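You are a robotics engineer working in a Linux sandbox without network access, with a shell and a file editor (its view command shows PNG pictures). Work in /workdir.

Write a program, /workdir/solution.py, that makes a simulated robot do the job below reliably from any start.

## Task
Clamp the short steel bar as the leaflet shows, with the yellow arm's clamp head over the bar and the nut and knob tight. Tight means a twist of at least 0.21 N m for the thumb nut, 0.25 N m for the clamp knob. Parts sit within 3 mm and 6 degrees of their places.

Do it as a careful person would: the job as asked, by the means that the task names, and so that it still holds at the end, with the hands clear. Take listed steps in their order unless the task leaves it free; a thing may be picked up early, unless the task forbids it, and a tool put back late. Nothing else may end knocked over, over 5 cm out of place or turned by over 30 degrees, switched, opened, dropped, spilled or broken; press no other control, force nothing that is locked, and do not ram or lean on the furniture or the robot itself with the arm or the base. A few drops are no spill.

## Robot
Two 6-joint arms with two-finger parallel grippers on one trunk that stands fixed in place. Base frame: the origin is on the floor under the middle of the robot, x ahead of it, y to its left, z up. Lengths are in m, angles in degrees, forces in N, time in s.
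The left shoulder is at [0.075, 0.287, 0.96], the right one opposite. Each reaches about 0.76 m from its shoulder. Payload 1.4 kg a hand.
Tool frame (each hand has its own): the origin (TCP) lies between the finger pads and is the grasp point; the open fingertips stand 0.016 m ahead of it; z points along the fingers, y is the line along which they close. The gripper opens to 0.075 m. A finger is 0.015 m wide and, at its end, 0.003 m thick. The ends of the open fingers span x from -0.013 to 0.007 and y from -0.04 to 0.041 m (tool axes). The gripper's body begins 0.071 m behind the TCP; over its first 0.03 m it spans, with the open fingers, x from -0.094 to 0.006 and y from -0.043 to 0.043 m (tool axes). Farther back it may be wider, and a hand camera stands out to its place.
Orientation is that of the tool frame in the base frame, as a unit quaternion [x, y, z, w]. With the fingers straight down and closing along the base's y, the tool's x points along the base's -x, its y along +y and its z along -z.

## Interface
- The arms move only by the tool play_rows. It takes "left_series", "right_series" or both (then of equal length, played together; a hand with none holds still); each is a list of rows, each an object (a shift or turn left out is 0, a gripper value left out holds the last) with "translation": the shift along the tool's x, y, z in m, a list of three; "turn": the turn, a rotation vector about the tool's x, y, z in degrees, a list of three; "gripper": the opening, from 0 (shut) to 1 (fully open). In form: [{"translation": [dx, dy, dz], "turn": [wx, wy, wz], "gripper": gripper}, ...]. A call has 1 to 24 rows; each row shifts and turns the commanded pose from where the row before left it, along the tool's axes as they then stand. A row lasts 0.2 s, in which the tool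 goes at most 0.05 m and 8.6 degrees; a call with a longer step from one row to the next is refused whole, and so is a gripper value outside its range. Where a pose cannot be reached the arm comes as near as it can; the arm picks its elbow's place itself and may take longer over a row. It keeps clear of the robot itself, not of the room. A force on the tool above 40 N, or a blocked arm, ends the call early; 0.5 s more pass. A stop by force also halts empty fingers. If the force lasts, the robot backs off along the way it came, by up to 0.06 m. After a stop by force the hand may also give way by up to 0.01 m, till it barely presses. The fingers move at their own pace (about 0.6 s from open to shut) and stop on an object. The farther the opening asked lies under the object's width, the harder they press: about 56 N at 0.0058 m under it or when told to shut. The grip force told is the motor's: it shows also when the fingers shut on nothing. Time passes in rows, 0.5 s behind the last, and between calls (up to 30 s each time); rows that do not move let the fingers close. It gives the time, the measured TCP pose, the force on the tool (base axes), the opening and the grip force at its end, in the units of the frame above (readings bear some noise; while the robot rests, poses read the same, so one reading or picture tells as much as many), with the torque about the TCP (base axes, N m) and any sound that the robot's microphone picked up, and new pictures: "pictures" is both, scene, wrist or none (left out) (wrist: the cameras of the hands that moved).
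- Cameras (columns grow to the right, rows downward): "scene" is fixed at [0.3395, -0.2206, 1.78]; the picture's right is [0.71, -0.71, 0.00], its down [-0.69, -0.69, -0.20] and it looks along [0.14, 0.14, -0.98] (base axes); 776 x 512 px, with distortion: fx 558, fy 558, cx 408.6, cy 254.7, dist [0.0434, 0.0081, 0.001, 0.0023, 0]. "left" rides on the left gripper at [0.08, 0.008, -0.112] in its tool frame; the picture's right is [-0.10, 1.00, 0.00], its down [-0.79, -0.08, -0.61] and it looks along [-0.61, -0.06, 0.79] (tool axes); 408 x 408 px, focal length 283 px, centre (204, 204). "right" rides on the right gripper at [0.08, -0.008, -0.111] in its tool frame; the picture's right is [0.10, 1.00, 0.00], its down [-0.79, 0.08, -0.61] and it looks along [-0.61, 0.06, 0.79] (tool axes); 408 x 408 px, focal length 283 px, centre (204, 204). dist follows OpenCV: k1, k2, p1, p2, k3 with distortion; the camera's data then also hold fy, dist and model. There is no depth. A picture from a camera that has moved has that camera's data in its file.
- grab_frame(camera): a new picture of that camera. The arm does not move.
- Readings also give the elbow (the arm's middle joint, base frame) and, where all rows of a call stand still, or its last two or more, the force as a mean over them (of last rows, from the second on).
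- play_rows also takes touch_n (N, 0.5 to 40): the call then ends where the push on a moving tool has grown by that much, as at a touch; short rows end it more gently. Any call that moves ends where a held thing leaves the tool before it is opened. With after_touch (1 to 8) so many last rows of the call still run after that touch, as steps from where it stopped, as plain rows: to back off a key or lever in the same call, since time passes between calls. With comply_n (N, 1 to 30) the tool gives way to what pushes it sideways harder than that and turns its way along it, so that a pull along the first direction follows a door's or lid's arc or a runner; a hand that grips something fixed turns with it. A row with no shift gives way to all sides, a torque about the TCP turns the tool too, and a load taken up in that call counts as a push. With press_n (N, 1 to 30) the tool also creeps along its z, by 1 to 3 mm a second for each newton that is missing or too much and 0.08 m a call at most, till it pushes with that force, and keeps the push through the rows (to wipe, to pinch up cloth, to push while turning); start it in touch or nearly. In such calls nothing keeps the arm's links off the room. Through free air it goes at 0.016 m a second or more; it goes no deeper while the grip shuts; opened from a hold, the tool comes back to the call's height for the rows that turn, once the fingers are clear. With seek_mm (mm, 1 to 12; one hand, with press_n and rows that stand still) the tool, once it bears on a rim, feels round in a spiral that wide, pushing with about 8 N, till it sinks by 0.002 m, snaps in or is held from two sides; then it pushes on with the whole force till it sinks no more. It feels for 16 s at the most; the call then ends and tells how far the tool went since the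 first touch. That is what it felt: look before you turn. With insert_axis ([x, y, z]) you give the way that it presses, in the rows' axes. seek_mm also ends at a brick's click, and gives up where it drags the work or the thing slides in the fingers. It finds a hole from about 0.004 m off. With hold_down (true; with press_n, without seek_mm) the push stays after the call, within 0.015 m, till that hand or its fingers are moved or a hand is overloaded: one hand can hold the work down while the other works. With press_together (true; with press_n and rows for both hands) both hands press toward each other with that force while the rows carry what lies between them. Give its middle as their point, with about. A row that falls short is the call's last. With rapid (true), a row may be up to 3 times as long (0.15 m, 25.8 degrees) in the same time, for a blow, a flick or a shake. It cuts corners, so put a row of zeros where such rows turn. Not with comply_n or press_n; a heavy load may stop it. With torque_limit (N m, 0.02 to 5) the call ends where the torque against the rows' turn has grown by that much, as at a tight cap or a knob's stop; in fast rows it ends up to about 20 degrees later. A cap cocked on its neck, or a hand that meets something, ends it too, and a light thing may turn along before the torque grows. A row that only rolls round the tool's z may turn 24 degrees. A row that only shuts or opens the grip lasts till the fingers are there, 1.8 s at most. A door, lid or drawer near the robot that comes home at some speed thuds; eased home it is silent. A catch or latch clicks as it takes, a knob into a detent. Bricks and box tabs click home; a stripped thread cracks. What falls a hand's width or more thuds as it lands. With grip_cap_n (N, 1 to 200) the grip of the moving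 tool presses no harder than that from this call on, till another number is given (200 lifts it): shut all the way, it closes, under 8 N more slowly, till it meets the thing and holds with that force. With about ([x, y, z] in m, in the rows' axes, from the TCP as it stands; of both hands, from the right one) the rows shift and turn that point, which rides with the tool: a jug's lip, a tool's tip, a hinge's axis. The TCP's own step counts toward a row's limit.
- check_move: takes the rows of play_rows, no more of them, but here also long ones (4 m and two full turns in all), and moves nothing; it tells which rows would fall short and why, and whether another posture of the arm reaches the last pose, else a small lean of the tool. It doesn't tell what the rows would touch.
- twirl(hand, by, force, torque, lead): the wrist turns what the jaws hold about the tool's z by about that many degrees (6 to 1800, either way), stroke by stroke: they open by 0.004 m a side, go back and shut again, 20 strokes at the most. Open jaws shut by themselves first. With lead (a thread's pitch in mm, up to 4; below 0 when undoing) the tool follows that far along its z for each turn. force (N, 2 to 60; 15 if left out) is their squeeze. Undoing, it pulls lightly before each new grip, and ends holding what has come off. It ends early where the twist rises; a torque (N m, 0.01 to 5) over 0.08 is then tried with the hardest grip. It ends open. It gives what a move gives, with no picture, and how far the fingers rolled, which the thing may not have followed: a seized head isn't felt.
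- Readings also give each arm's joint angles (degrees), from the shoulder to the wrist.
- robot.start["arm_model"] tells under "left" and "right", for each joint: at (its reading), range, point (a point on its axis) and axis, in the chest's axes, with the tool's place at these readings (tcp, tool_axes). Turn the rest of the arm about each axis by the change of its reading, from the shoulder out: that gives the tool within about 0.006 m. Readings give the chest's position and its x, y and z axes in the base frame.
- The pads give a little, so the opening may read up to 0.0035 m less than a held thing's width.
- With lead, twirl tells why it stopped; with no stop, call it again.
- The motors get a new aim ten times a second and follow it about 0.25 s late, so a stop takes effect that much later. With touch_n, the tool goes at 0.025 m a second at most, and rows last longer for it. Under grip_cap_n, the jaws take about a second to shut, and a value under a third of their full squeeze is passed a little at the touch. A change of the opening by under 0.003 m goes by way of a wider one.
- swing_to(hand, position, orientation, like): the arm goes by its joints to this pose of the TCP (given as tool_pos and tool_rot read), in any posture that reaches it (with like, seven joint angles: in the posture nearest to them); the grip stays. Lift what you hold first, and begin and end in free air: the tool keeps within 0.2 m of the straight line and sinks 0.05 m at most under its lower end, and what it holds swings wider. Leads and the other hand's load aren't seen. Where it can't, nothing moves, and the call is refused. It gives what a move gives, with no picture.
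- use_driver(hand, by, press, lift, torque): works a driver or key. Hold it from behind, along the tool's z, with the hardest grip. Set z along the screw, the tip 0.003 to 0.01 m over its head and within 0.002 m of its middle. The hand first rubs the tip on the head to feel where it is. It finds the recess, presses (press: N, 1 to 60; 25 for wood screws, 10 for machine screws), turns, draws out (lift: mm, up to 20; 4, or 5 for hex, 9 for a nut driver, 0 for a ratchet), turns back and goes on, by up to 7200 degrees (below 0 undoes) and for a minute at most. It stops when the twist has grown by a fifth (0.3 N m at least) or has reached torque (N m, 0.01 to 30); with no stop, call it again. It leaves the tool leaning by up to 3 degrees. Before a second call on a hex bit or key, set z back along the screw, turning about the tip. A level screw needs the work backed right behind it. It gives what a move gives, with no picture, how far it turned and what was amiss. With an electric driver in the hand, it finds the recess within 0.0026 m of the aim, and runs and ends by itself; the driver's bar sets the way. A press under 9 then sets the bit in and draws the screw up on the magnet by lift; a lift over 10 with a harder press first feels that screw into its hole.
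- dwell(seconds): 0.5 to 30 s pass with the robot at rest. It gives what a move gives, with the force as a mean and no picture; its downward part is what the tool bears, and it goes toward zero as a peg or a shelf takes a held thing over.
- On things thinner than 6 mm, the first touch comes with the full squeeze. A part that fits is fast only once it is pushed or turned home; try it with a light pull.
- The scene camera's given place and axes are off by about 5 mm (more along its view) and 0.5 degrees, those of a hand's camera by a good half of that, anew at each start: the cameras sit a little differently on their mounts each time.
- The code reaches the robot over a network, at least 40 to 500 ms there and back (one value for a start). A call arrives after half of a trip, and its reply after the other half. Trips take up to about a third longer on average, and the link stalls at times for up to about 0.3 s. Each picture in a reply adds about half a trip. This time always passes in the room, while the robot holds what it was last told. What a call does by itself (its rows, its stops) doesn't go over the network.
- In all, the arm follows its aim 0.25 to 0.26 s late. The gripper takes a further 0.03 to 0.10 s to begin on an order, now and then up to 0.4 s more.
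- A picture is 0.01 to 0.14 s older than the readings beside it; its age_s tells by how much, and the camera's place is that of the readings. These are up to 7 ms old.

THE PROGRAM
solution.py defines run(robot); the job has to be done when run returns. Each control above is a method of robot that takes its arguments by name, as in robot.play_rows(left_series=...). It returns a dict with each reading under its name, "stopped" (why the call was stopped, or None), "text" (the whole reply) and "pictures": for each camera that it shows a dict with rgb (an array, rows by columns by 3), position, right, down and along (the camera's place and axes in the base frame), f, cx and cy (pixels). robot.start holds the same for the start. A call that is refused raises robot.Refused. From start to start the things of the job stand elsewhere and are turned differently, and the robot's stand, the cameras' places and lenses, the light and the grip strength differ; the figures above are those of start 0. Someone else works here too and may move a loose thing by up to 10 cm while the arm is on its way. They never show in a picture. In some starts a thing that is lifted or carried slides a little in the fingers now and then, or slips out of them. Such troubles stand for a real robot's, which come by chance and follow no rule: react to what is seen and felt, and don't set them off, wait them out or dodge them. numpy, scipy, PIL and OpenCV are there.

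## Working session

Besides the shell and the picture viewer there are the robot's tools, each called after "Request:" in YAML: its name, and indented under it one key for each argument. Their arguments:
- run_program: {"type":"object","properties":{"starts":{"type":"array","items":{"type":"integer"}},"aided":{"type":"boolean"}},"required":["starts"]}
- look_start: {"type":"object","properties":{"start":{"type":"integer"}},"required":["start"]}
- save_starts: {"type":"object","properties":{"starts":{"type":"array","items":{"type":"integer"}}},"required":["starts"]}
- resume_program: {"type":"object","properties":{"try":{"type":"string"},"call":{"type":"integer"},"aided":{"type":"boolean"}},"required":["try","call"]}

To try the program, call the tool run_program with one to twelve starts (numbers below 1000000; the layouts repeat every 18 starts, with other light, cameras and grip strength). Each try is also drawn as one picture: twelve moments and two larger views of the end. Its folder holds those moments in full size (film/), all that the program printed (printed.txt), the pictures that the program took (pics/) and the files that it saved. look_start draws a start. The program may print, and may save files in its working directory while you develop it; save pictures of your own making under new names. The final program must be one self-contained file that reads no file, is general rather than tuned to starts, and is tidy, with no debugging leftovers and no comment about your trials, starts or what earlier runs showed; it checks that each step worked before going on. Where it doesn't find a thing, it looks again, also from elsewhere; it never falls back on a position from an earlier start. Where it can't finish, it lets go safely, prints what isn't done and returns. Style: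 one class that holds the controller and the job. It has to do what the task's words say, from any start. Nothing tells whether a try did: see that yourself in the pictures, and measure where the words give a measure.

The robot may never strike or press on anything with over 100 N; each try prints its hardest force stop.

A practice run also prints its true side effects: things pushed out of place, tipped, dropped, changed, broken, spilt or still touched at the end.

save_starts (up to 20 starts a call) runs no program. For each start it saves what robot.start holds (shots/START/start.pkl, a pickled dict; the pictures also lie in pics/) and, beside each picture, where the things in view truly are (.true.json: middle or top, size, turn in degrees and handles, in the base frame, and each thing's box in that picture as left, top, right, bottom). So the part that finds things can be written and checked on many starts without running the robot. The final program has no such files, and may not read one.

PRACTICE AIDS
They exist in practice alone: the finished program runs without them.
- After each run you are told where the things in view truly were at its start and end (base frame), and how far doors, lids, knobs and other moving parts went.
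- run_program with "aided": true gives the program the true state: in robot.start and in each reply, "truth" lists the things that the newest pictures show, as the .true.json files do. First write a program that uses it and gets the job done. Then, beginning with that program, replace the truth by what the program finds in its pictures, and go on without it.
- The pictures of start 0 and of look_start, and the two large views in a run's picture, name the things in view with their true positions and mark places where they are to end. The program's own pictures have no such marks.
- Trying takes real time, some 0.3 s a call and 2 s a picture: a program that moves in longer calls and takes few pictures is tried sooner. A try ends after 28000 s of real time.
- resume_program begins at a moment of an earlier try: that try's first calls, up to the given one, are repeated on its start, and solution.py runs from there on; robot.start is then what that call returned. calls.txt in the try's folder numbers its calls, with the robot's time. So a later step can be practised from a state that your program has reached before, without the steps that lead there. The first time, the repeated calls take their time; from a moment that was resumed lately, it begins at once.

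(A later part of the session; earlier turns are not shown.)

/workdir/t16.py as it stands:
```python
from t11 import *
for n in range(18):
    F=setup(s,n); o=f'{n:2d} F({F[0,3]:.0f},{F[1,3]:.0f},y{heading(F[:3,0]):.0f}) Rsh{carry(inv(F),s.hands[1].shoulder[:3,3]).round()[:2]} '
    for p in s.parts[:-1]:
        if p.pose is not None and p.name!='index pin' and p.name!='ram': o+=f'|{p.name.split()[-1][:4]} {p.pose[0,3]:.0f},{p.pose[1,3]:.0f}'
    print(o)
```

```bash
cd /workdir; cat harness.py cfg.py dev.py ed.py t11.py t17.py; cat ev o sm m
```

```text
"""Development wrapper: logs, overlay pictures, checkpoints.  cfg.py says what to do."""
from dev import *
import functools, traceback
class Proxy:
    def __init__(s, robot, log): s.r=robot; s.start=robot.start; s.Refused=robot.Refused; s.n=0; s.log=log
    def __getattr__(s,k):
        f=getattr(s.r,k)
        def g(**kw):
            try: r=f(**kw)
            except s.Refused as e: s.log(f'REFUSED {k} {e}'); raise
            s.n+=1; s.truth=r.get('truth'); r['_call']=k; r['_kw']=kw; return r
        return g
def fmt(x):
    if isinstance(x,np.ndarray):
        if x.shape==(4,4): return '<%.1f %.1f %.1f y%.0f t%.0f>'%(*x[:3,3],heading(x[:3,0]),np.degrees(np.arccos(min(1,abs(x[2,2])))))
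        return str(x.round(1)) if x.size<9 else '[..]'
    if isinstance(x,Record):
        if hasattr(x,'name'): return x.name
        if hasattr(x,'direct'): return f'move({x.hand.name} lean{x.grip.lean} w{x.grip.width} cost{x.cost:.1f} to{fmt(x.target)} {"direct" if x.direct else "relay"})'
        if hasattr(x,'way'): return f'rake({x.hand.name} cost{x.cost:.1f} way{fmt(x.way)} {fmt(x.tool)})'
        if hasattr(x,'sweep'): return f'stroke({x.hand.name} cost{x.cost:.1f} sweep{x.sweep} {fmt(x.tool)})'
        if hasattr(x,'share'): return 'fit(%.2f %.0f)'%(x.share,getattr(x,'matched',0))
        return 'rec'
    if isinstance(x,float): return '%.2f'%x
    if isinstance(x,(list,tuple)): return '['+','.join(fmt(i) for i in x[:4])+']'
    if callable(x): return 'fn'
    return str(x)
NAMES={'steel bar':'short steel bar','ram':'small ram'}
QUIET={'take','told_tool','shoulder','misreading','tool','mount','camera','angles','sensitivity','learn','bodies','own_bodies','surroundings','view','masks','sight','leeway','levelled','coverage','try_pose','floor','headings','obstacles','gaps','costs','grasps','play','glide','line','new_hand','part','spot','jaws','slide','load','holding','carried','ways','rest_height','guesses','other','observe','lead','coax','check_grip','lose','base','hops','sits','scrub','move_part','let_go','bring','release','gauge','height','swing','swung','swept','fits_at','steps','work','fit_in','run_down','loosely','perches','approach'}
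class Dev(BarClamp):
    def __init__(s,robot,verbose=1):
        s.f=open('out.txt','w',buffering=1); s.g=open('replies.txt','w',buffering=1); s.depth=0; s.F=None; s.truth={}; s.verbose=verbose; s.base_n=0; s.t0=time.process_time()
        os.makedirs('dbg',exist_ok=True); os.makedirs('ck',exist_ok=True)
        super().__init__(Proxy(robot,s.log))
    def log(s,*a): print(' '*s.depth+' '.join(fmt(x) for x in a),file=s.f)
    def n(s): return s.robot.n+s.base_n
    def overlay(s,h):
        v=h.view; k=2
        im=cv2.resize((255*(v.rgb[...,::-1]/255)**.75).astype(np.uint8),None,fx=k,fy=k,interpolation=cv2.INTER_CUBIC)
        bs=s.surroundings(h); up=s.camera(h)[2,:3]
        for i,(so,T) in enumerate(bs):
            if not len(so) or so[0].colour=='hand': continue
            try: e=outline(v,so,T,bs[:i]+bs[i+1:],up)
            except Exception: continue
            for p in project(v,carry(T,e.points)): cv2.circle(im,tuple((((p+.5)*k-.5)*16).astype(int)),12,(255,255,0),-1,cv2.LINE_AA,4)
        im=im[::-1,::-1].copy(); cv2.putText(im,f'{s.n()} {h.name}',(5,20),0,.7,(255,255,255),2)
        cv2.imwrite(f'dbg/{s.n():04d}{h.name[0]}.jpg',im)
        s.save(f'v{s.n():04d}{h.name[0]}',h)
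    def take(s,r):
        if hasattr(s,'parts'):
            s.n_=s.robot.n; s.robot.n-=1
            for h in s.hands:
                if h.view is not None: s.overlay(h)
            s.robot.n=s.n_
        super().take(r)
        tr=s.robot.truth if s.robot.n else r.get('truth')
        if tr:
            th=tr['things'] if isinstance(tr,dict) else tr
            if s.F is None and any('clamp arm' in t['name'] and t['now']==0 for t in th): s.F=trueF(th)
            s.truth=th
        if '_call' in r and not r.get('_seen'):
            r['_seen']=True; print('#',s.n(),r['_call'],json.dumps(r['_kw'],default=str)[:3000],'\n',r['text'],file=s.g)
            extra=[l for l in r['text'].split('\n') if 'joints allow' not in l and 'head pan' not in l and 'stops so far' not in l and not l.startswith(('clock','left_','right_','chest')) and l.strip() and 'picture' not in l.lower()]
            kw={k:v for k,v in r['_kw'].items() if k not in('left_series','right_series','pictures','position','orientation','hand','camera')}
            if r['stopped'] or kw or s.verbose>=2 or r['_call'] not in ('play_rows','grab_frame'):
                hn=r['_kw'].get('hand') or r['_kw'].get('camera') or ('left' if 'left_series' in r['_kw'] else 'right'); h=s.hands[hn=='right']
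                s.log(f'#{s.n()} {r["_call"]}',kw or '',s.tool(h),'F',np.array(r[hn+'_wrist_force']),'w%.1f'%h.opening,r['stopped'] or '',' | '.join(extra)[:300])
            elif extra: s.log(f'#{s.n()}',' | '.join(extra)[:200])
        return r
    def true_error(s,part,T):
        """estimate minus truth"""
        if s.F is None: return ''
        c=carry(T,part.kind.middle); ts=[t for t in s.truth if t['name']==NAMES.get(part.name,part.name)]
        if not ts: return ''
        t=min(ts,key=lambda t:norm(carry(inv(s.F),np.array(t['centre'])*1e3)-c)); tc=carry(inv(s.F),np.array(t['centre'])*1e3)
        return 'true %s y%.0f t%d err %s'%(tc.round(1),wrapped(t['yaw']-heading(s.F[:3,0])),t['tilt'],(c-tc).round(1))
    def accept(s,h,p,f):
        super().accept(h,p,f); s.log('=',p,p.pose,'up%.0f sh%.2f cov%.2f ev%.0f'%(np.degrees(np.arccos(p.pose[2,2].clip(-1,1))),f.share,f.cover.share,f.evidence),s.true_error(p,p.pose))
    def play(s,h,path,*a,**k):
        todo=getattr(s,'drops',{})
        if h.held and len(path)>=6 and not k.get('torque_limit') and todo.get(h.held.part.name) and s.rng.random()<.6:
            todo[h.held.part.name]-=1; n=s.rng.integers(3,len(path)+1); poses=frames([h.aim,*path[:n]])[-1]
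            rows=[r for A,B in zip(poses,poses[1:]) for r in rows_between(A,B)][:22]; h.aim=path[n-1]
            rows[-2]['gripper']=1.; s.take(s.robot.play_rows(**{h.name+'_series':rows},pictures='none')); s.anchor(h)
            s.log('FORCED DROP',h.held.part,s.load(h)); s.check_grip(h,False)
        q=h.angles; r=super().play(h,path,*a,**k)
        if getattr(s,'cinching',None) is not None: s.log(f'cinch #{s.n()} M',str(np.array(s.reply[h.name+'_moment'])),'F',np.array(s.reply[h.name+'_wrist_force']),'hd %.1f'%heading(s.tool(h)[:3,1]))
        if s.verbose==1.5: s.log(f'#{s.n()}',s.tool(h)[:3,3],'aim-q',str((path[-1]-h.angles).round(2)),'dq',str((h.angles-q).round(2)),'F',np.array(s.reply[h.name+'_wrist_force']))
        return r
    def learn(s,h,f,where,*a):
        t=s.tool(h); super().learn(h,f,where,*a)
        if not a: s.log('fix',f,'tool moved',s.tool(h)[:3,3]-t[:3,3])
    def sight_load(s,h,*a,**k):
        r=super().sight_load(h,*a,**k); T=s.camera(h)@h.held.seen
        s.log('load',T,'inhand',twist_between(inv(h.held.grip.tool),s.mount(h)@h.held.seen),'w%.1f'%h.opening,s.true_error(h.held.part,T)); return r
    def gauge(s,h,solids,where,axis):
        r=super().gauge(h,solids,where,axis); t=''
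        if solids is CARRIAGE: t=[round(x['now']*1e3-130,2) for x in s.truth if 'clamp arm' in x['name']]
        else: t=s.true_error([p for p in s.parts if p.kind.solids is solids][0],r)
        s.log(f'gauge @{s.n()}',where[:3,3],'->',r[:3,3],'MISSED' if r is where else '',t); return r
    def sits(s,h,p,goal):
        r=super().sits(h,p,goal); m=pose(at=p.kind.middle); f=s.sight(h,p.kind.solids,goal,spread(3,2,m),3)
        s.log(f'sits {r} @{s.n()}',f,f and twist_between(goal@m,s.camera(h)@f.pose@m),s.true_error(p,goal)); return r
    def scrub(s,h,goal,depth,*a):
        n=s.n(); r=super().scrub(h,goal,depth,*a); s.log(f'scrub {r} {s.n()-n} steps @{s.n()} depth {depth:.1f}',(s.load(h)-goal)[:3,3]); return r
    def steps(s):
        def go(name,f):
            try: f()
            except Exception as e: s.log('Trouble',e) if isinstance(e,Trouble) else s.log(traceback.format_exc()); raise
            s.mark(name.replace(' ','_'))
        every=[(name,functools.partial(go,name,f)) for name,f in super().steps()]
        return [x for i,x in enumerate(every) if i in getattr(s,'only',range(99))]
    def cinch(s,part,stroke,seat):
        s.cinching=part; s.log('stroke',stroke.hand,'q',stroke.hand.angles)
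        try: return super().cinch(part,stroke,seat)
        finally: s.cinching=None
    def save(s,name,viewer=None):
        def hand(h):
            d=dict(vars(h))
            d['view']=None if h is not viewer else Record(**{k:(v.astype(np.float16) if k=='rgb' else v) for k,v in vars(h.view).items() if k!='masks'})
            if h.held: d['held']=dict(vars(h.held),part=[p is h.held.part for p in s.parts].index(True))
            return d
        d={k:v for k,v in vars(s).items() if k not in('f','g','robot','hands','parts','reply','depth','verbose','t0','frame','cinching','rng')}
        d.update(base_n=s.n(),_hands=[hand(h) for h in s.hands],_parts=[{k:v for k,v in vars(p).items() if k!='kind'} for p in s.parts],_frame=len(s.frame))
        pickle.dump(d,open(f'ck/{name}.pkl','wb'))
    def restore(s,path):
        d=pickle.load(open(path,'rb'))
        for p,q in zip(s.parts,d.pop('_parts')): vars(p).update(q)
        for h,q in zip(s.hands,d.pop('_hands')):
            vars(h).update(q)
            if h.view is not None: h.view.rgb=h.view.rgb.astype(np.float32)
            if h.held: h.held=Record(**dict(q['held'],part=s.parts[q['held']['part']]))
        n=d.pop("_frame"); d.pop("base",0); vars(s).update(d)
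        s.frame=[] if not n else FIXTURE if s.carriage is not None else FIXTURE+carriage_solids(s.station)
    def mark(s,name):
        s.save(name); s.log(f'=== CHECKPOINT {name} call {s.n()} clock {s.reply["clock"]} cpu {time.process_time()-s.t0:.0f}')
def wrap(name,f):
    @functools.wraps(f)
    def g(s,*a,**k):
        s.log(f'>{name}',*a,*[f'{x}={fmt(y)}' for x,y in k.items()],f'@{s.n()}') if name not in BRIEF else None
        s.depth+=1; t=time.process_time()
        try: r=f(s,*a,**k)
        finally: s.depth-=1
        t=time.process_time()-t
        if name in BRIEF:
            if name=='settle': s.log(f'settle {r} @{s.n()}',s.tool(a[0])[:3,3]-a[1][:3,3])
            elif name=='travel': s.log(f'travel @{s.n()}',a[0],a[1],r)
            elif r is False or t>3: s.log(name,*a[1:2],r,f'@{s.n()} {t:.1f}s')
        elif r is not None or t>3: s.log(f'<{name}',r,f'{t:.1f}s')
        return r
    return g
BRIEF={'settle','travel','accept','sight_fixture','sight_fingers','track','sight_load','scan','anchor','park'}
for name,f in vars(BarClamp).items():
    if callable(f) and not isinstance(f,staticmethod) and not name.startswith('_') and name not in QUIET: setattr(Dev,name,wrap(name,getattr(Dev,name)))
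def offline(path):
    class R: start=pickle.load(open('/workdir/shots/0/start.pkl','rb')); Refused=Exception
    cwd=os.getcwd(); os.makedirs('/tmp/off',exist_ok=True); os.chdir('/tmp/off'); s=Dev(R()); os.chdir(cwd); s.f=sys.stdout
    if path: s.restore(path)
    return s
def run(robot):
    g=dict(globals()); exec(open('/workdir/cfg.py').read(),g)
    start=robot.start
    if g.get('RESUME'):
        class R:
            start=pickle.load(open('/workdir/shots/0/start.pkl','rb')); Refused=robot.Refused
            def __getattr__(s,k): return getattr(robot,k)
        s=Dev(R(),g.get('VERBOSE',1)); s.restore(g['RESUME']); s.reply=start
    else: s=Dev(robot,g.get('VERBOSE',1))
    try: g['job'](s)
    except Exception: s.log(traceback.format_exc()); print(traceback.format_exc().strip().split("\n")[-1][:200])
    for h in s.hands:
        if h.view is not None: s.overlay(h)
    s.mark('end')
START=int(os.getcwd().split('start')[-1])
def job(s):
    s.rng=np.random.default_rng(START)
    s.work()
import os; os.environ["OMP_NUM_THREADS"]="1"; os.environ["OPENBLAS_NUM_THREADS"]="1"
import pickle,json,time,sys
for f in('src/a_geom.py','model0.py','src/b_shapes.py','src/c_fit.py','src/d_arm.py','src/e_job.py'): exec(open('/workdir/'+f).read())
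from mont import mont
np.set_printoptions(precision=2,suppress=True,linewidth=170)
MOUNT={'left':pose((-28.42,-31.36,91.75),(80,8,-111)),'right':pose((-30.55,-27.7,81.11),(80,-8,-111))}
def trueF(truth):
    arm=[t for t in truth if 'clamp arm' in t['name']][0]; a=np.array(arm['axis']); a/=norm(a); b=np.cross(Z,a)
    return pose(np.array([a,b,Z]).T,np.array(arm['centre'])*1e3+130*a-68*b-92*Z)
def draw(view,rs,k=2,txt=''):
    im=cv2.resize((255*(view.rgb[...,::-1]/255)**.75).astype(np.uint8),None,fx=k,fy=k,interpolation=cv2.INTER_CUBIC)
    for r in rs:
        if r is None: continue
        px=project(view,carry(r.pose,r.edge.points))
        for p,w in zip(px,r.weight/r.edge.weight):
            cv2.circle(im,tuple((((p+.5)*k-.5)*16).astype(int)),14,(255,255,0) if w>.4 else (255,0,255),-1,cv2.LINE_AA,4)
    if im.shape[0]==im.shape[1]: im=im[::-1,::-1].copy()
    cv2.putText(im,txt,(5,im.shape[0]-8),0,.6,(255,255,255),2)
    return im
def sub(path, old, new, cnt=1):
    t=open(path).read()
    assert t.count(old)>=1, (path, old[:60])
    assert cnt!=1 or t.count(old)==1, ('multi', old[:60])
    open(path,'w').write(t.replace(old,new))
def between(path, a, b, new):
    t=open(path).read(); i=t.index(a); j=t.index(b,i) if b else len(t)
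    open(path,'w').write(t[:i]+new+t[j:])
A,B,C,D,Ej=['/workdir/src/'+x for x in('a_geom.py','b_shapes.py','c_fit.py','d_arm.py','e_job.py')]
from harness import *
import glob
s=offline(None); s.log=lambda *a:None
def setup(s,n):
    th=json.load(open(f'shots/{n}/pics/000_scene.true.json')); th=th['things'] if isinstance(th,dict) else th
    for c in('left','right'):
        o=json.load(open(f'shots/{n}/pics/000_{c}.true.json')); o=o['things'] if isinstance(o,dict) else o
        th+=[t for t in o if t['centre'] not in [u['centre'] for u in th]]
    if not any('clamp arm' in t['name'] for t in th): th.append(dict(name='clamp arm',centre=[.543,-.19,.832],axis=[0,-1.,0]))
    F=trueF(th); s.fixture=F; s.frame=FIXTURE+carriage_solids(PARKED)
    for p in s.parts: p.pose=None
    for t in th:
        for p in s.parts:
            if p.pose is None and NAMES.get(p.name,p.name)==t['name']:
                c=carry(inv(F),np.array(t['centre'])*1e3); p.pose=pose(Z*(t['yaw']-heading(F[:3,0])),(c[0],c[1],{'steel bar':7.7,'index pin':2}.get(p.name,0))); break
    s.part('holder').pose=shift(185,0,0)
    return F
if __name__=='__main__':
  for n in range(18):
    F=setup(s,n); o=f'{n:2d} '
    for p in s.parts[:-1]:
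        if p.name in('steel bar',): p.pose=None; continue
        if p.pose is None: o+=f'| {p.name[:5]} ?'; continue
        d=[norm((F@p.pose)[:2,3]-h.shoulder[:2,3]) for h in s.hands]
        c=[s.grasps(h,p,p.pose,22) for h in s.hands] if 0 else None
        w,p.pose=p.pose,None
        c=[s.grasps(h,p,w,16)[0] for h in s.hands]; p.pose=None
        i=int(c[1].min()<c[0].min())
        o+=f'|{p.name.split()[-1][:4]} {"LR"[i]}{min(d):.0f} {p.kind.grips[c[i].argmin()].lean} {c[i].min():.0f}'
    print(o)
from t11 import *
import sys
for n in range(18):
    F=setup(s,n); o=f'{n:2d} '
    nut,knob=s.part('thumb nut'),s.part('clamp knob')
    for p in s.parts[:3]+[s.part('steel bar')]: p.pose=None
    for p,top in((nut,shift(0,STUD,45.4)),(knob,shift(0,0,113.6))):
        if p is knob:
            s.frame=FIXTURE+carriage_solids(0); s.part('index pin').pose=shift(0,115,86.2); s.part('ram').pose=None
        t=time.time(); m=s.plan(p,top,80,22) or s.plan(p,top,80,15)
        if m is None:
            try: m=s.rake_plan(p)
            except Trouble as e: m=str(e)
        p.pose=top if p is knob else shift(0,STUD,40)
        o+=f'\n   {fmt(m)} {getattr(m,"slack","")} {time.time()-t:.1f}s '+fmt(s.stroke_plan(p,(40,60,90,120,150,160),.5))[:38]+' '+fmt(s.stroke_plan(p,(30,),15))
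    print(o)
#!/bin/bash
# ev n : events of the last n runs
for d in $(ls -d /workdir/runs/* | tail -${1:-1}); do echo "== $d"; grep -E "${P:-FORCED|left the tool|stopped in|out of reach|Error|Trouble|REFUSED|relay\) [0-9]|pick False|sits False|<rake_plan|>put_back|CHECKPOINT end |w7[45]\.[0-9] *$}" $d/out.txt | grep -v "torque_limit" | sed 's/=== CHECKPOINT/CK/; s/^ *//; s/play_rows//' | cut -c1-${W:-110}; done
#!/bin/bash
# o [pattern] : latest run's log from the first line that matches
d=${D:-$(ls -d /workdir/runs/* | tail -1)}; echo $d
awk -v p="${1:-.}" 'f||$0~p{f=1;print}' $d/out.txt | cut -c1-${W:-220} | head -${2:-80}
#!/bin/bash
# sm n : summary of the last n runs
for d in $(ls -d /workdir/runs/* | tail -${1:-1}); do echo "== $d"; grep -E "${P:-CHECKPOINT|stopped|out of reach|Error|Trouble|Dropped|REFUSED|<plan|pick False|track .* False}" $d/out.txt | sed 's/=== CHECKPOINT/CK/; s/^ *//' | cut -c1-${W:-130}; done
#!/bin/bash
# m cols scale names... : montage of the latest run's overlays
d=${D:-$(ls -d /workdir/runs/* | tail -1)}; c=$1; s=$2; shift; shift; f=""
for n in "$@"; do f="$f $(ls $d/dbg/$(printf %04d $n)*.jpg)"; done
python3 /workdir/mont.py /workdir/v/a.png $c $s $f
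```

```bash
cd /workdir; cat > build <<'E'
#!/bin/bash
# build: solution.py from src
python3 - <<'P'
t='\n\n\n'.join(open('/workdir/src/'+f).read().strip('\n') for f in('a_geom.py','b_shapes.py','c_fit.py','d_arm.py','e_job.py'))+'\n'
open('/workdir/solution.py','w').write(t)
P
E
cp solution.py stub.py; cat stub.py; chmod +x build; ls runs | tail -8; ./ev 6; cat model0.py | head -20
```

```text
import sys; sys.path.insert(0,'/workdir')
from harness import run
033_start4
033_start8
034_start1
034_start10
034_start14
034_start2
034_start3
034_start9
== /workdir/runs/034_start1
<plan move(left lean-5 w25 cost7.5 to<-245.0 -110.0 -0.5 y30 t0> relay) 3.2s
#15  {'grip_cap_n': 200} <-235.8 -102.4 50.1 y-150 t5> F [-0.3 -0.3  1.6] w75.0  
<plan move(left lean-50 w45 cost10.8 to<-165.0 -56.6 12.6 y0 t5> relay) 11.8s
<plan move(left lean-15 w28 cost4.9 to<-245.0 -110.0 0.1 y30 t0> relay) 3.9s
#117   <-386.0 -48.9 74.1 y-139 t15> F [ 0.5 -0.3  0.9] w0.0 stopped in row 6 (left hand): the held thing left
#119  {'grip_cap_n': 200} <-386.3 -49.2 74.0 y-138 t15> F [ 0.  -0.9 -0.6] w75.1  
<plan move(left lean-40 w28 cost7.4 to<-244.3 -111.2 2.8 y30 t5> relay) 13.4s
>put_back right @544
Trouble no hand can take the clamp knob to its place
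CK end call 606 clock 1060.2 cpu 146
== /workdir/runs/034_start10
#506  {'grip_cap_n': 200} <1.3 -4.8 182.2 y-84 t10> F [ 0.4 -0.5  0. ] w74.8  
CK end call 508 clock 1136.1 cpu 102
== /workdir/runs/034_start14
<plan move(right lean35 w28 cost9.4 to<-330.0 -50.0 0.1 y-120 t0> relay) 2.1s
#488  {'grip_cap_n': 200} <1.0 -4.8 180.6 y-88 t9> F [ 0.4 -0.6  0.1] w74.7  
CK end call 490 clock 1034.1 cpu 104
== /workdir/runs/034_start2
<plan move(left lean-20 w45 cost8.3 to<-135.0 -75.0 11.5 y0 t0> relay) 3.4s
#6 left hand out of reach, approached as far as the arm can: row 12 (row 12: the arm would meet the robot's bo
<plan move(left lean15 w28 cost7.2 to<-75.0 -65.0 12.1 y120 t0> relay) 3.8s
#578  {'grip_cap_n': 200} <-1.5 -5.2 169.4 y-110 t19> F [-1.7  0.  -1.5] w75.0  
CK end call 580 clock 1161.7 cpu 128
== /workdir/runs/034_start3
#507  {'grip_cap_n': 200} <-3.1 -3.5 182.9 y-135 t14> F [-0.3  0.7  0.5] w74.5  
CK end call 509 clock 1087.0 cpu 99
== /workdir/runs/034_start9
<pick False 1.6s
<pick False 0.7s
#566  {'grip_cap_n': 200} <0.9 -5.1 181.5 y-86 t10> F [-1.   0.2  0.4] w74.6  
CK end call 568 clock 1122.6 cpu 104
EDGE_NOISE=1.0
COLOURS = {"": (70, 85, 64), "plate": (95, 88, 73), "red": (138, 38, 20), "yellow": (175, 150, 8),
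           "white": (175, 160, 135), "dark": (42, 40, 36), "steel": (140, 135, 113), "wood": (122, 88, 50),
           "blue": (30, 60, 100), "orange": (185, 70, 20), "brass": (150, 110, 30), "cherry": (170, 43, 26),
           "hand": (45, 43, 40), "finger": (45, 43, 40), "label": (48, 45, 41), "hole": (45, 28, 12)}
G=dict(pl=-188,pr=88,pf=-135,pb=131,pz=10,
  bl=-172,br=71,bf=-116,bb=69,bw=8,bh=5,
  ll=-141.5,lr=-58,lf=-115,lb=-96,
  k1=-38,k2=38,ki=23.3,kj=13.3,ko=27.5,kp=17.5,kz=13.5,
  dv=-78,dr=4,dz=22,sv=-110,sr=4,sz=50,
  gl=-186,gr=86,gf=97,gb=127,gz0=77,gz1=107,pw=26,
  w0=24,w1=27,hr=4.5,hv=112,
  cu=-134,cw=23,cf=88,cb=136,cz0=68,cz1=118,aw=12,az0=80,az1=104,er=20,ez0=70,ez1=106,ev=0,tr=12,tz=118,ti=8,
  hu=150,hv0=-6,wl=130,wr=231,wf=-21,wb=11,wz=30,pu=151,pv=-5,prr=11,pz1=52,ru=211,rr=7,rz=72,
  bu=-248,bv=5,bz=20)
def fixture(g,car=True):
    g=Record(**g); S=[box((g.pl,g.pr),(g.pf,g.pb),(0,g.pz),'plate',4)]
    for u in(g.bl,g.br):
        for v in(g.bf,g.bb):
            S+=[turned([(g.bw,g.pz-1),(g.bw,g.pz+1)],'white',(u,v),facets=16)]
```

```bash
cd /workdir; time python3 t17.py 2>&1 | cut -c1-200; python3 t16.py | cut -c1-220
```

```text
 0 
   move(right lean20 w27 cost1.5 to<0.0 -110.0 45.4 y-160 t0> direct) 22 0.7s stroke(right cost2.3 sweep160 <2.2 -1. stroke(right cost11.5 sweep30 <-0.0 -2.9 19.1 y-90 t10>)
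   move(right lean40 w40 cost3.1 to<0.0 0.0 113.6 y-160 t0> direct) 22 0.2s stroke(right cost4.7 sweep120 <2.6 -4. stroke(right cost15.4 sweep30 <-0.0 -4.1 21.0 y-90 t20>)
 1 
   move(right lean15 w27 cost1.2 to<0.0 -110.0 45.4 y-150 t0> direct) 22 1.0s stroke(right cost2.4 sweep160 <2.2 -1. stroke(right cost11.6 sweep30 <-0.0 -2.9 11.1 y-90 t10>)
   no hand can take the clamp knob to its place  2.5s stroke(left cost5.6 sweep90 <-4.0 -4.8 stroke(left cost17.5 sweep30 <-4.6 -2.6 20.2 y-150 t30>)
 2 
   move(right lean55 w27 cost8.2 to<0.0 -110.0 45.4 y170 t0> direct) 22 3.1s stroke(right cost2.3 sweep160 <2.2 -1. stroke(right cost11.5 sweep30 <-0.0 -2.9 19.1 y-90 t10>)
   move(right lean25 w40 cost1.8 to<0.0 0.0 113.6 y-150 t0> direct) 22 0.4s stroke(right cost4.3 sweep120 <3.0 -3. stroke(right cost14.6 sweep30 <0.7 -4.1 21.0 y-80 t20>)
 3 
   move(right lean35 w27 cost2.8 to<0.0 -110.0 45.4 y-140 t0> direct) 22 0.8s stroke(left cost2.5 sweep160 <-0.5 -2. stroke(left cost11.7 sweep30 <-2.5 -1.4 22.6 y-150 t10>)
   move(left lean50 w40 cost5.5 to<0.0 0.0 113.6 y160 t0> direct) 22 0.2s stroke(left cost3.8 sweep150 <-0.0 -4. stroke(left cost13.6 sweep30 <-2.3 -2.7 21.3 y-130 t15>)
 4 
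   move(right lean25 w27 cost2.1 to<0.0 -110.0 45.4 y-160 t0> direct) 22 0.5s stroke(right cost2.3 sweep160 <2.2 -1. stroke(right cost11.5 sweep30 <-0.0 -2.9 19.1 y-90 t10>)
   rake(right cost7.0 way[ 32.5 -56.3  -0. ] <111.7 136.7 38.2 y-127 t58>)  2.6s stroke(right cost4.3 sweep120 <3.0 -3. stroke(right cost14.6 sweep30 <0.7 -4.1 21.0 y-80 t20>)
 5 
   move(right lean45 w27 cost5.2 to<0.0 -110.0 45.4 y-130 t0> direct) 22 0.6s stroke(right cost2.3 sweep160 <2.2 -1. stroke(right cost11.5 sweep30 <-0.0 -2.9 19.1 y-90 t10>)
   move(right lean25 w40 cost1.8 to<0.0 0.0 113.6 y-150 t0> direct) 22 0.5s stroke(right cost4.3 sweep120 <3.0 -3. stroke(right cost14.6 sweep30 <0.7 -4.1 21.0 y-80 t20>)
 6 
   move(right lean10 w27 cost0.9 to<0.0 -110.0 45.4 y-160 t0> direct) 22 1.0s stroke(right cost2.3 sweep160 <2.2 -1. stroke(right cost11.5 sweep30 <-0.0 -2.9 19.1 y-90 t10>)
   move(right lean40 w40 cost3.4 to<0.0 0.0 113.6 y-150 t0> direct) 22 0.2s stroke(right cost4.3 sweep120 <3.0 -3. stroke(right cost14.6 sweep30 <0.7 -4.1 21.0 y-80 t20>)
 7 
   move(right lean50 w27 cost7.5 to<0.0 -110.0 45.4 y170 t0> direct) 22 2.9s stroke(right cost2.3 sweep160 <2.2 -1. stroke(right cost11.5 sweep30 <-0.0 -2.9 19.1 y-90 t10>)
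   move(right lean25 w40 cost1.8 to<0.0 0.0 113.6 y-150 t0> direct) 22 0.5s stroke(right cost4.3 sweep120 <3.0 -3. stroke(right cost14.6 sweep30 <0.7 -4.1 21.0 y-80 t20>)
 8 
   move(right lean10 w27 cost0.9 to<0.0 -110.0 45.4 y-150 t0> direct) 22 0.9s stroke(right cost2.4 sweep160 <2.2 -1. stroke(right cost11.6 sweep30 <-0.0 -2.9 11.1 y-90 t10>)
   move(right lean35 w40 cost3.1 to<0.0 0.0 113.6 y-150 t0> direct) 22 0.2s stroke(left cost5.6 sweep90 <-4.0 -4.8 stroke(left cost17.5 sweep30 <-4.6 -2.6 20.2 y-150 t30>)
 9 
   move(right lean20 w27 cost2.0 to<0.0 -110.0 45.4 y-140 t0> direct) 22 0.6s stroke(right cost2.4 sweep160 <1.3 -0. stroke(right cost11.7 sweep30 <0.5 -2.8 22.6 y-80 t10>)
   move(right lean15 w40 cost0.8 to<0.0 0.0 113.6 y-140 t0> direct) 22 0.5s stroke(right cost2.4 sweep160 <2.5 -1. stroke(right cost11.6 sweep30 <1.0 -2.7 31.6 y-70 t10>)
10 
   move(right lean25 w27 cost2.8 to<0.0 -110.0 45.4 y-120 t0> direct) 22 0.6s stroke(right cost2.4 sweep160 <1.3 -0. stroke(right cost11.7 sweep30 <0.5 -2.8 22.6 y-80 t10>)
   move(right lean10 w40 cost1.0 to<0.0 0.0 113.6 y-140 t0> direct) 22 0.5s stroke(right cost2.4 sweep160 <2.5 -1. stroke(right cost11.6 sweep30 <1.0 -2.7 31.6 y-70 t10>)
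11 
   move(right lean15 w27 cost1.0 to<0.0 -110.0 45.4 y-160 t0> direct) 22 1.0s stroke(right cost2.3 sweep160 <2.2 -1. stroke(right cost11.5 sweep30 <-0.0 -2.9 19.1 y-90 t10>)
   move(right lean50 w40 cost4.5 to<0.0 0.0 113.6 y-150 t0> direct) 22 0.2s stroke(right cost4.3 sweep120 <3.0 -3. stroke(right cost14.6 sweep30 <0.7 -4.1 21.0 y-80 t20>)
12 
   move(right lean30 w27 cost2.9 to<0.0 -110.0 45.4 y-160 t0> direct) 22 0.5s stroke(right cost2.3 sweep160 <2.2 -1. stroke(right cost11.5 sweep30 <-0.0 -2.9 19.1 y-90 t10>)
   move(right lean30 w40 cost2.1 to<0.0 0.0 113.6 y-160 t0> direct) 22 0.3s stroke(right cost4.7 sweep120 <2.6 -4. stroke(right cost15.4 sweep30 <-0.0 -4.1 21.0 y-90 t20>)
13 
   move(right lean35 w27 cost3.0 to<0.0 -110.0 45.4 y-160 t0> direct) 22 0.5s stroke(right cost2.3 sweep160 <2.2 -1. stroke(right cost11.5 sweep30 <-0.0 -2.9 19.1 y-90 t10>)
   rake(right cost5.9 way[ 11.3 -64.   -0. ] <116.6 139.6 38.2 y-127 t58>)  2.2s stroke(right cost4.3 sweep120 <3.0 -3. stroke(right cost14.6 sweep30 <0.7 -4.1 21.0 y-80 t20>)
14 
   move(right lean25 w27 cost3.0 to<0.0 -110.0 45.4 y160 t0> direct) 22 0.6s stroke(right cost2.5 sweep160 <1.1 -1. stroke(right cost11.9 sweep30 <-0.0 -2.9 22.6 y-90 t10>)
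   move(right lean5 w40 cost0.4 to<0.0 0.0 113.6 y-150 t0> direct) 22 0.4s stroke(right cost2.3 sweep160 <2.5 -1. stroke(right cost11.5 sweep30 <0.5 -2.8 31.6 y-80 t10>)
15 
   move(right lean15 w27 cost1.1 to<0.0 -110.0 45.4 y-160 t0> direct) 22 0.7s stroke(right cost2.3 sweep160 <2.2 -1. stroke(right cost11.5 sweep30 <-0.0 -2.9 19.1 y-90 t10>)
   move(right lean50 w40 cost7.4 to<0.0 0.0 113.6 y-150 t0> direct) 22 2.2s stroke(right cost4.3 sweep120 <3.0 -3. stroke(right cost14.6 sweep30 <0.7 -4.1 21.0 y-80 t20>)
16 
   move(right lean25 w27 cost3.8 to<0.0 -110.0 45.4 y130 t0> direct) 22 0.5s stroke(right cost2.6 sweep160 <0.5 -0. stroke(right cost12.3 sweep30 <-1.4 -2.5 22.6 y-120 t10>)
   move(right lean5 w40 cost0.3 to<0.0 0.0 113.6 y-160 t0> direct) 22 0.4s stroke(right cost2.2 sweep160 <1.7 -1. stroke(right cost11.5 sweep30 <-0.0 -2.9 31.6 y-90 t10>)
17 
   move(right lean15 w27 cost1.2 to<0.0 -110.0 45.4 y-150 t0> direct) 22 0.6s stroke(right cost2.4 sweep160 <2.2 -1. stroke(right cost11.6 sweep30 <-0.0 -2.9 11.1 y-90 t10>)
   move(right lean55 w40 cost6.6 to<0.0 0.0 113.6 y-150 t0> direct) 22 0.2s stroke(left cost5.6 sweep90 <-4.0 -4.8 stroke(left cost17.5 sweep30 <-4.6 -2.6 20.2 y-150 t30>)
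 0 F(527,-67,y-45) Rsh[-165. -495.] |bloc -233,-114|bloc -376,-42|stop -283,146|nut 190,-103|bar -245,10|knob 297,-95
 1 F(527,3,y-45) Rsh[-116. -544.] |bloc -378,98|bloc -293,-90|stop -395,-59|nut 122,-112|bar -245,10|knob 132,112
 2 F(491,-32,y-45) Rsh[-115. -494.] |bloc -361,54|bloc -296,-115|stop -264,139|nut 306,67|bar -244,11|knob 144,-88
 3 F(527,145,y-45) Rsh[ -15. -645.] |bloc -338,-48|bloc -241,-93|stop -323,110|nut 159,-84|bar -245,10|knob 143,76
 4 F(491,-32,y-45) Rsh[-115. -494.] |bloc -251,-132|bloc -319,-3|stop -395,89|nut 254,-73|bar -244,11|knob 125,123
 5 F(491,-32,y-45) Rsh[-115. -494.] |bloc -299,31|bloc -283,-136|stop -365,-57|nut 292,21|bar -244,11|knob 152,-131
 6 F(491,-32,y-45) Rsh[-115. -494.] |bloc -303,-67|bloc -281,125|stop -364,122|nut 131,-85|bar -244,11|knob 302,-23
 7 F(491,-32,y-45) Rsh[-115. -494.] |bloc -283,-115|bloc -332,-27|stop -310,72|nut 219,70|bar -244,11|knob 165,-121
 8 F(527,3,y-45) Rsh[-116. -544.] |bloc -258,-112|bloc -245,189|stop -409,56|nut 125,-165|bar -245,10|knob 258,-104
 9 F(475,-320,y-90) Rsh[ -20. -415.] |bloc -293,40|bloc -241,-92|stop -428,-15|nut 186,77|bar -244,10|knob 294,-84
10 F(475,-320,y-90) Rsh[ -20. -415.] |bloc -235,-150|bloc -329,-35|stop -329,-118|nut 230,95|bar -244,10|knob 56,-159
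11 F(491,-32,y-45) Rsh[-115. -494.] |bloc -241,-108|bloc -321,117|stop -361,-58|nut 131,-68|bar -244,11|knob 277,43
12 F(527,-67,y-45) Rsh[-165. -495.] |bloc -350,84|bloc -312,-127|nut 274,-95|bar -245,10|knob 133,-107
13 F(491,-32,y-45) Rsh[-115. -494.] |bloc -245,-122|bloc -336,-102|stop -310,76|nut 296,-60|bar -244,11|knob 120,122
14 F(425,-370,y-90) Rsh[ -70. -365.] |bloc -342,-117|bloc -317,-25|stop -310,160|nut 231,105|bar -244,10|knob 239,-119
15 F(491,-32,y-45) Rsh[-115. -494.] |bloc -263,-95|bloc -413,-20|stop -291,120|nut 192,-101|bar -244,11|knob 163,130
16 F(375,-420,y-90) Rsh[-120. -315.] |bloc -265,-128|bloc -297,154|stop -354,-51|nut 255,110|bar -244,10|knob 218,-118
17 F(527,3,y-45) Rsh[-116. -544.] |bloc -414,115|bloc -298,-112|stop -363,-43|nut 165,-141|bar -245,10|knob 192,87
real	1m17.479s
user	1m7.263s
sys	0m5.859s
```

```bash
cd /workdir; D=runs/033_start4 W=170 ./o ">rake" 60; grep -n "put_back" -B25 runs/034_start1/out.txt | cut -c1-170 | tail -40
```

```text
runs/033_start4
  >rake clamp knob @461
   >rake_plan clamp knob @461
   <rake_plan rake(right cost3.6 way[ 11.3 -64.    0. ] <123.4 121.9 41.1 y-115 t54>) 3.6s
   travel @462 right <123.4 121.9 86.1 y-115 t54> True
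     fix fit(0.55 56) tool moved [-0.1  0.4  1. ]
     = clamp knob <124.3 124.9 0.0 y-0 t0> sh0.40 cov0.99 sc0.00 true [124.6 123.2  14. ] y-28 t0 err [-0.3  1.8 -0.3]
   settle True @465 [2.3 0.4 1.8]
    fix fit(0.42 68) tool moved [-0.3 -0.  -0.1]
     = clamp knob <124.4 124.7 0.0 y-0 t0> sh0.45 cov0.85 sc0.00 true [124.6 123.2  14. ] y-28 t0 err [-0.2  1.6 -0.3]
   settle False @475 [1.1 2.4 2.5]
    fix fit(0.45 71) tool moved [0.6 0.2 0.5]
     = clamp knob <124.3 124.4 0.0 y-0 t0> sh0.46 cov0.94 sc0.00 true [124.6 123.2  14. ] y-28 t0 err [-0.3  1.2 -0.3]
   settle False @480 [0.1 2.  2.3]
  <rake None 6.9s
  >search [clamp knob] [135.6  60.4   0. ] @483
   >look_at [135.6  60.4   0. ] 340 skip=0 @483
    travel @484 right <78.1 -53.9 171.5 y-113 t30> True
      fix fit(0.65 273) tool moved [ 0.4 -0.   0.3]
      = clamp knob <124.7 124.4 -0.0 y-0 t0> sh0.54 cov0.98 sc2.45 true [124.6 123.2  14. ] y-28 t0 err [ 0.1  1.2 -0.4]
   <look_at right 1.2s
  >plan clamp knob <0.1 0.0 113.6 y0 t0> 80 22 @484
  >plan clamp knob <0.1 0.0 113.6 y0 t0> 80 15 @484
  >rake clamp knob @484
   >rake_plan clamp knob @484
   <rake_plan rake(right cost4.9 way[ 11.3 -64.    0. ] <122.9 123.1 42.3 y-146 t48>) 3.5s
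   travel @485 right <122.9 123.1 87.3 y-146 t48> True
     fix fit(0.65 63) tool moved [-0.5 -0.3 -0.5]
     = clamp knob <124.5 124.5 -0.0 y-0 t0> sh0.53 cov0.98 sc0.00 true [124.6 123.2  14. ] y-28 t0 err [-0.1  1.3 -0.4]
   settle True @486 [-0.6 -1.7 -1.1]
    fix fit(0.65 50) tool moved [0.1 0.2 0.8]
     = clamp knob <124.6 124.6 -0.0 y0 t0> sh0.50 cov0.97 sc0.00 true [124.6 123.2  14. ] y-28 t0 err [ 0.   1.5 -0.4]
   settle True @493 [ 0.3 -0.2  1.2]
    fix fit(0.59 53) tool moved [-0.1 -0.1  0. ]
     = clamp knob <124.6 124.5 -0.0 y-0 t0> sh0.48 cov1.00 sc0.00 true [124.6 123.2  14. ] y-28 t0 err [ 0.1  1.3 -0.4]
   settle False @498 [2.3 1.7 2. ]
  <rake None 6.3s
  >search [clamp knob] [135.9  60.5  -0. ] @501
   >look_at [135.9  60.5  -0. ] 340 skip=0 @501
    travel @502 right <78.4 -53.8 171.5 y-113 t30> True
      fix fit(0.65 270) tool moved [0.1 0.1 0.4]
      = clamp knob <124.7 124.2 0.0 y-0 t0> sh0.57 cov0.98 sc2.48 true [123.9 122.4  14. ] y-28 t0 err [ 0.8  1.8 -0.3]
   <look_at right 1.2s
  >plan clamp knob <0.1 0.0 113.6 y0 t0> 80 22 @502
  >plan clamp knob <0.1 0.0 113.6 y0 t0> 80 15 @502
  >rake clamp knob @502
   >rake_plan clamp knob @502
   <rake_plan rake(right cost5.2 way[ 11.3 -64.    0. ] <122.9 124.1 43.4 y180 t42>) 3.8s
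   travel @503 right <122.9 124.1 88.4 y180 t42> True
     fix fit(0.56 62) tool moved [-0.9 -1.7 -1. ]
     = clamp knob <124.5 123.5 0.0 y0 t0> sh0.56 cov0.96 sc0.00 true [123.9 122.4  14. ] y-28 t0 err [ 0.6  1.1 -0.3]
   settle True @504 [ 0.1 -0.7 -1.8]
    fix fit(0.54 62) tool moved [-0.   0.   0.3]
     = clamp knob <124.3 123.7 0.0 y0 t0> sh0.58 cov0.95 sc0.00 true [123.9 122.4  14. ] y-28 t0 err [ 0.5  1.2 -0.3]
   settle True @511 [ 0.7 -0.4  1.4]
    fix fit(0.54 64) tool moved [ 0.1 -0.7 -0.7]
     = clamp knob <124.9 125.8 0.0 y0 t0> sh0.58 cov0.91 sc0.00 true [123.9 125.3  14. ] y-28 t0 err [ 1.   0.5 -0.3]
   settle True @516 [ 1.  -0.5 -1.2]
  <rake None 6.4s
  >search [clamp knob] [136.2  61.8   0. ] @519
   >look_at [136.2  61.8   0. ] 340 skip=0 @519
623- <pick True 2.0s
624- >insert right <0.4 0.0 62.4 y180 t0> mouths=[54.4] @518
625-  travel @519 right <-0.0 -11.5 208.9 y-90 t45> True
626-   fix fit(0.58 273) tool moved [ 0.2  0.  -0.1]
627-   load <0.8 -3.2 134.9 y179 t1> inhand [ 0.1  0.1 -0.  -0.6 -0.8  0.8] w13.2 true [  0.8  -3.4 171. ] y29 t1 err [ 0.3  0.6 -0.1]
628-  >poise right <0.4 0.0 119.8 y180 t0> @519
629-   settle True @521 [ 0.2 -0.7 -0.6]
630-    fix fit(0.60 283) tool moved [0.8 0.2 0.4]
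631-    load <0.7 -1.1 118.8 y180 t0> inhand [ 0.1  0.2 -0.  -0.6 -0.8  0.5] w13.2 true [  0.1  -2.7 156. ] y30 t0 err [ 0.7  1.5 -1.2]
632-   settle True @525 [-0.1 -0.5  0.3]
633-  >sink right <0.4 0.0 62.4 y180 t0> 54.40 @525
634-   scrub True 0 steps @526 depth 52.0 [ 0.3  1.2 51.6]
635-   >bear right <0.7 1.2 109.8 y180 t0> @526
636-     fix fit(0.60 299) tool moved [0.2 0.2 0.6]
637-     load <0.2 1.2 106.8 y-180 t0> inhand [-0.   0.  -0.  -0.5 -0.8  0.4] w13.2 true [  0.1   0.1 144. ] y30 t0 err [ 0.1  1.  -1.2]
638-  <sink <0.2 1.2 62.4 y180 t0> 0.3s
639-  >bear right <0.2 1.2 62.4 y180 t0> @528
640-    fix fit(0.59 276) tool moved [0.5 0.3 0.6]
641-    load <0.0 -1.7 64.9 y180 t1> inhand [ 1.3  0.1 -0.  -0.1  1.7  2.1] w13.2 true [  0.1   0.1 100. ] y30 t0 err [-0.1 -1.   0.9]
642-  >bear right <0.2 1.2 62.4 y180 t0> @532
643-    fix fit(0.59 275) tool moved [-0.2  0.3  1.4]
644-    load <-0.2 0.8 64.7 y-180 t0> inhand [ 1.1  0.  -0.  -0.2  1.5  1.9] w13.2 true [ -0.6   0.8 100. ] y30 t1 err [ 0.5 -0.3  0.7]
645-  >bear right <0.2 1.2 62.4 y180 t0> @538
646-    fix fit(0.59 276) tool moved [0.7 0.2 0.5]
647-    load <-0.2 0.5 64.9 y-180 t0> inhand [ 1.1  0.  -0.  -0.2  1.5  2. ] w13.2 true [ -0.6   0.8 100. ] y30 t1 err [ 0.5 -0.4  0.9]
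648: >put_back right @544
```

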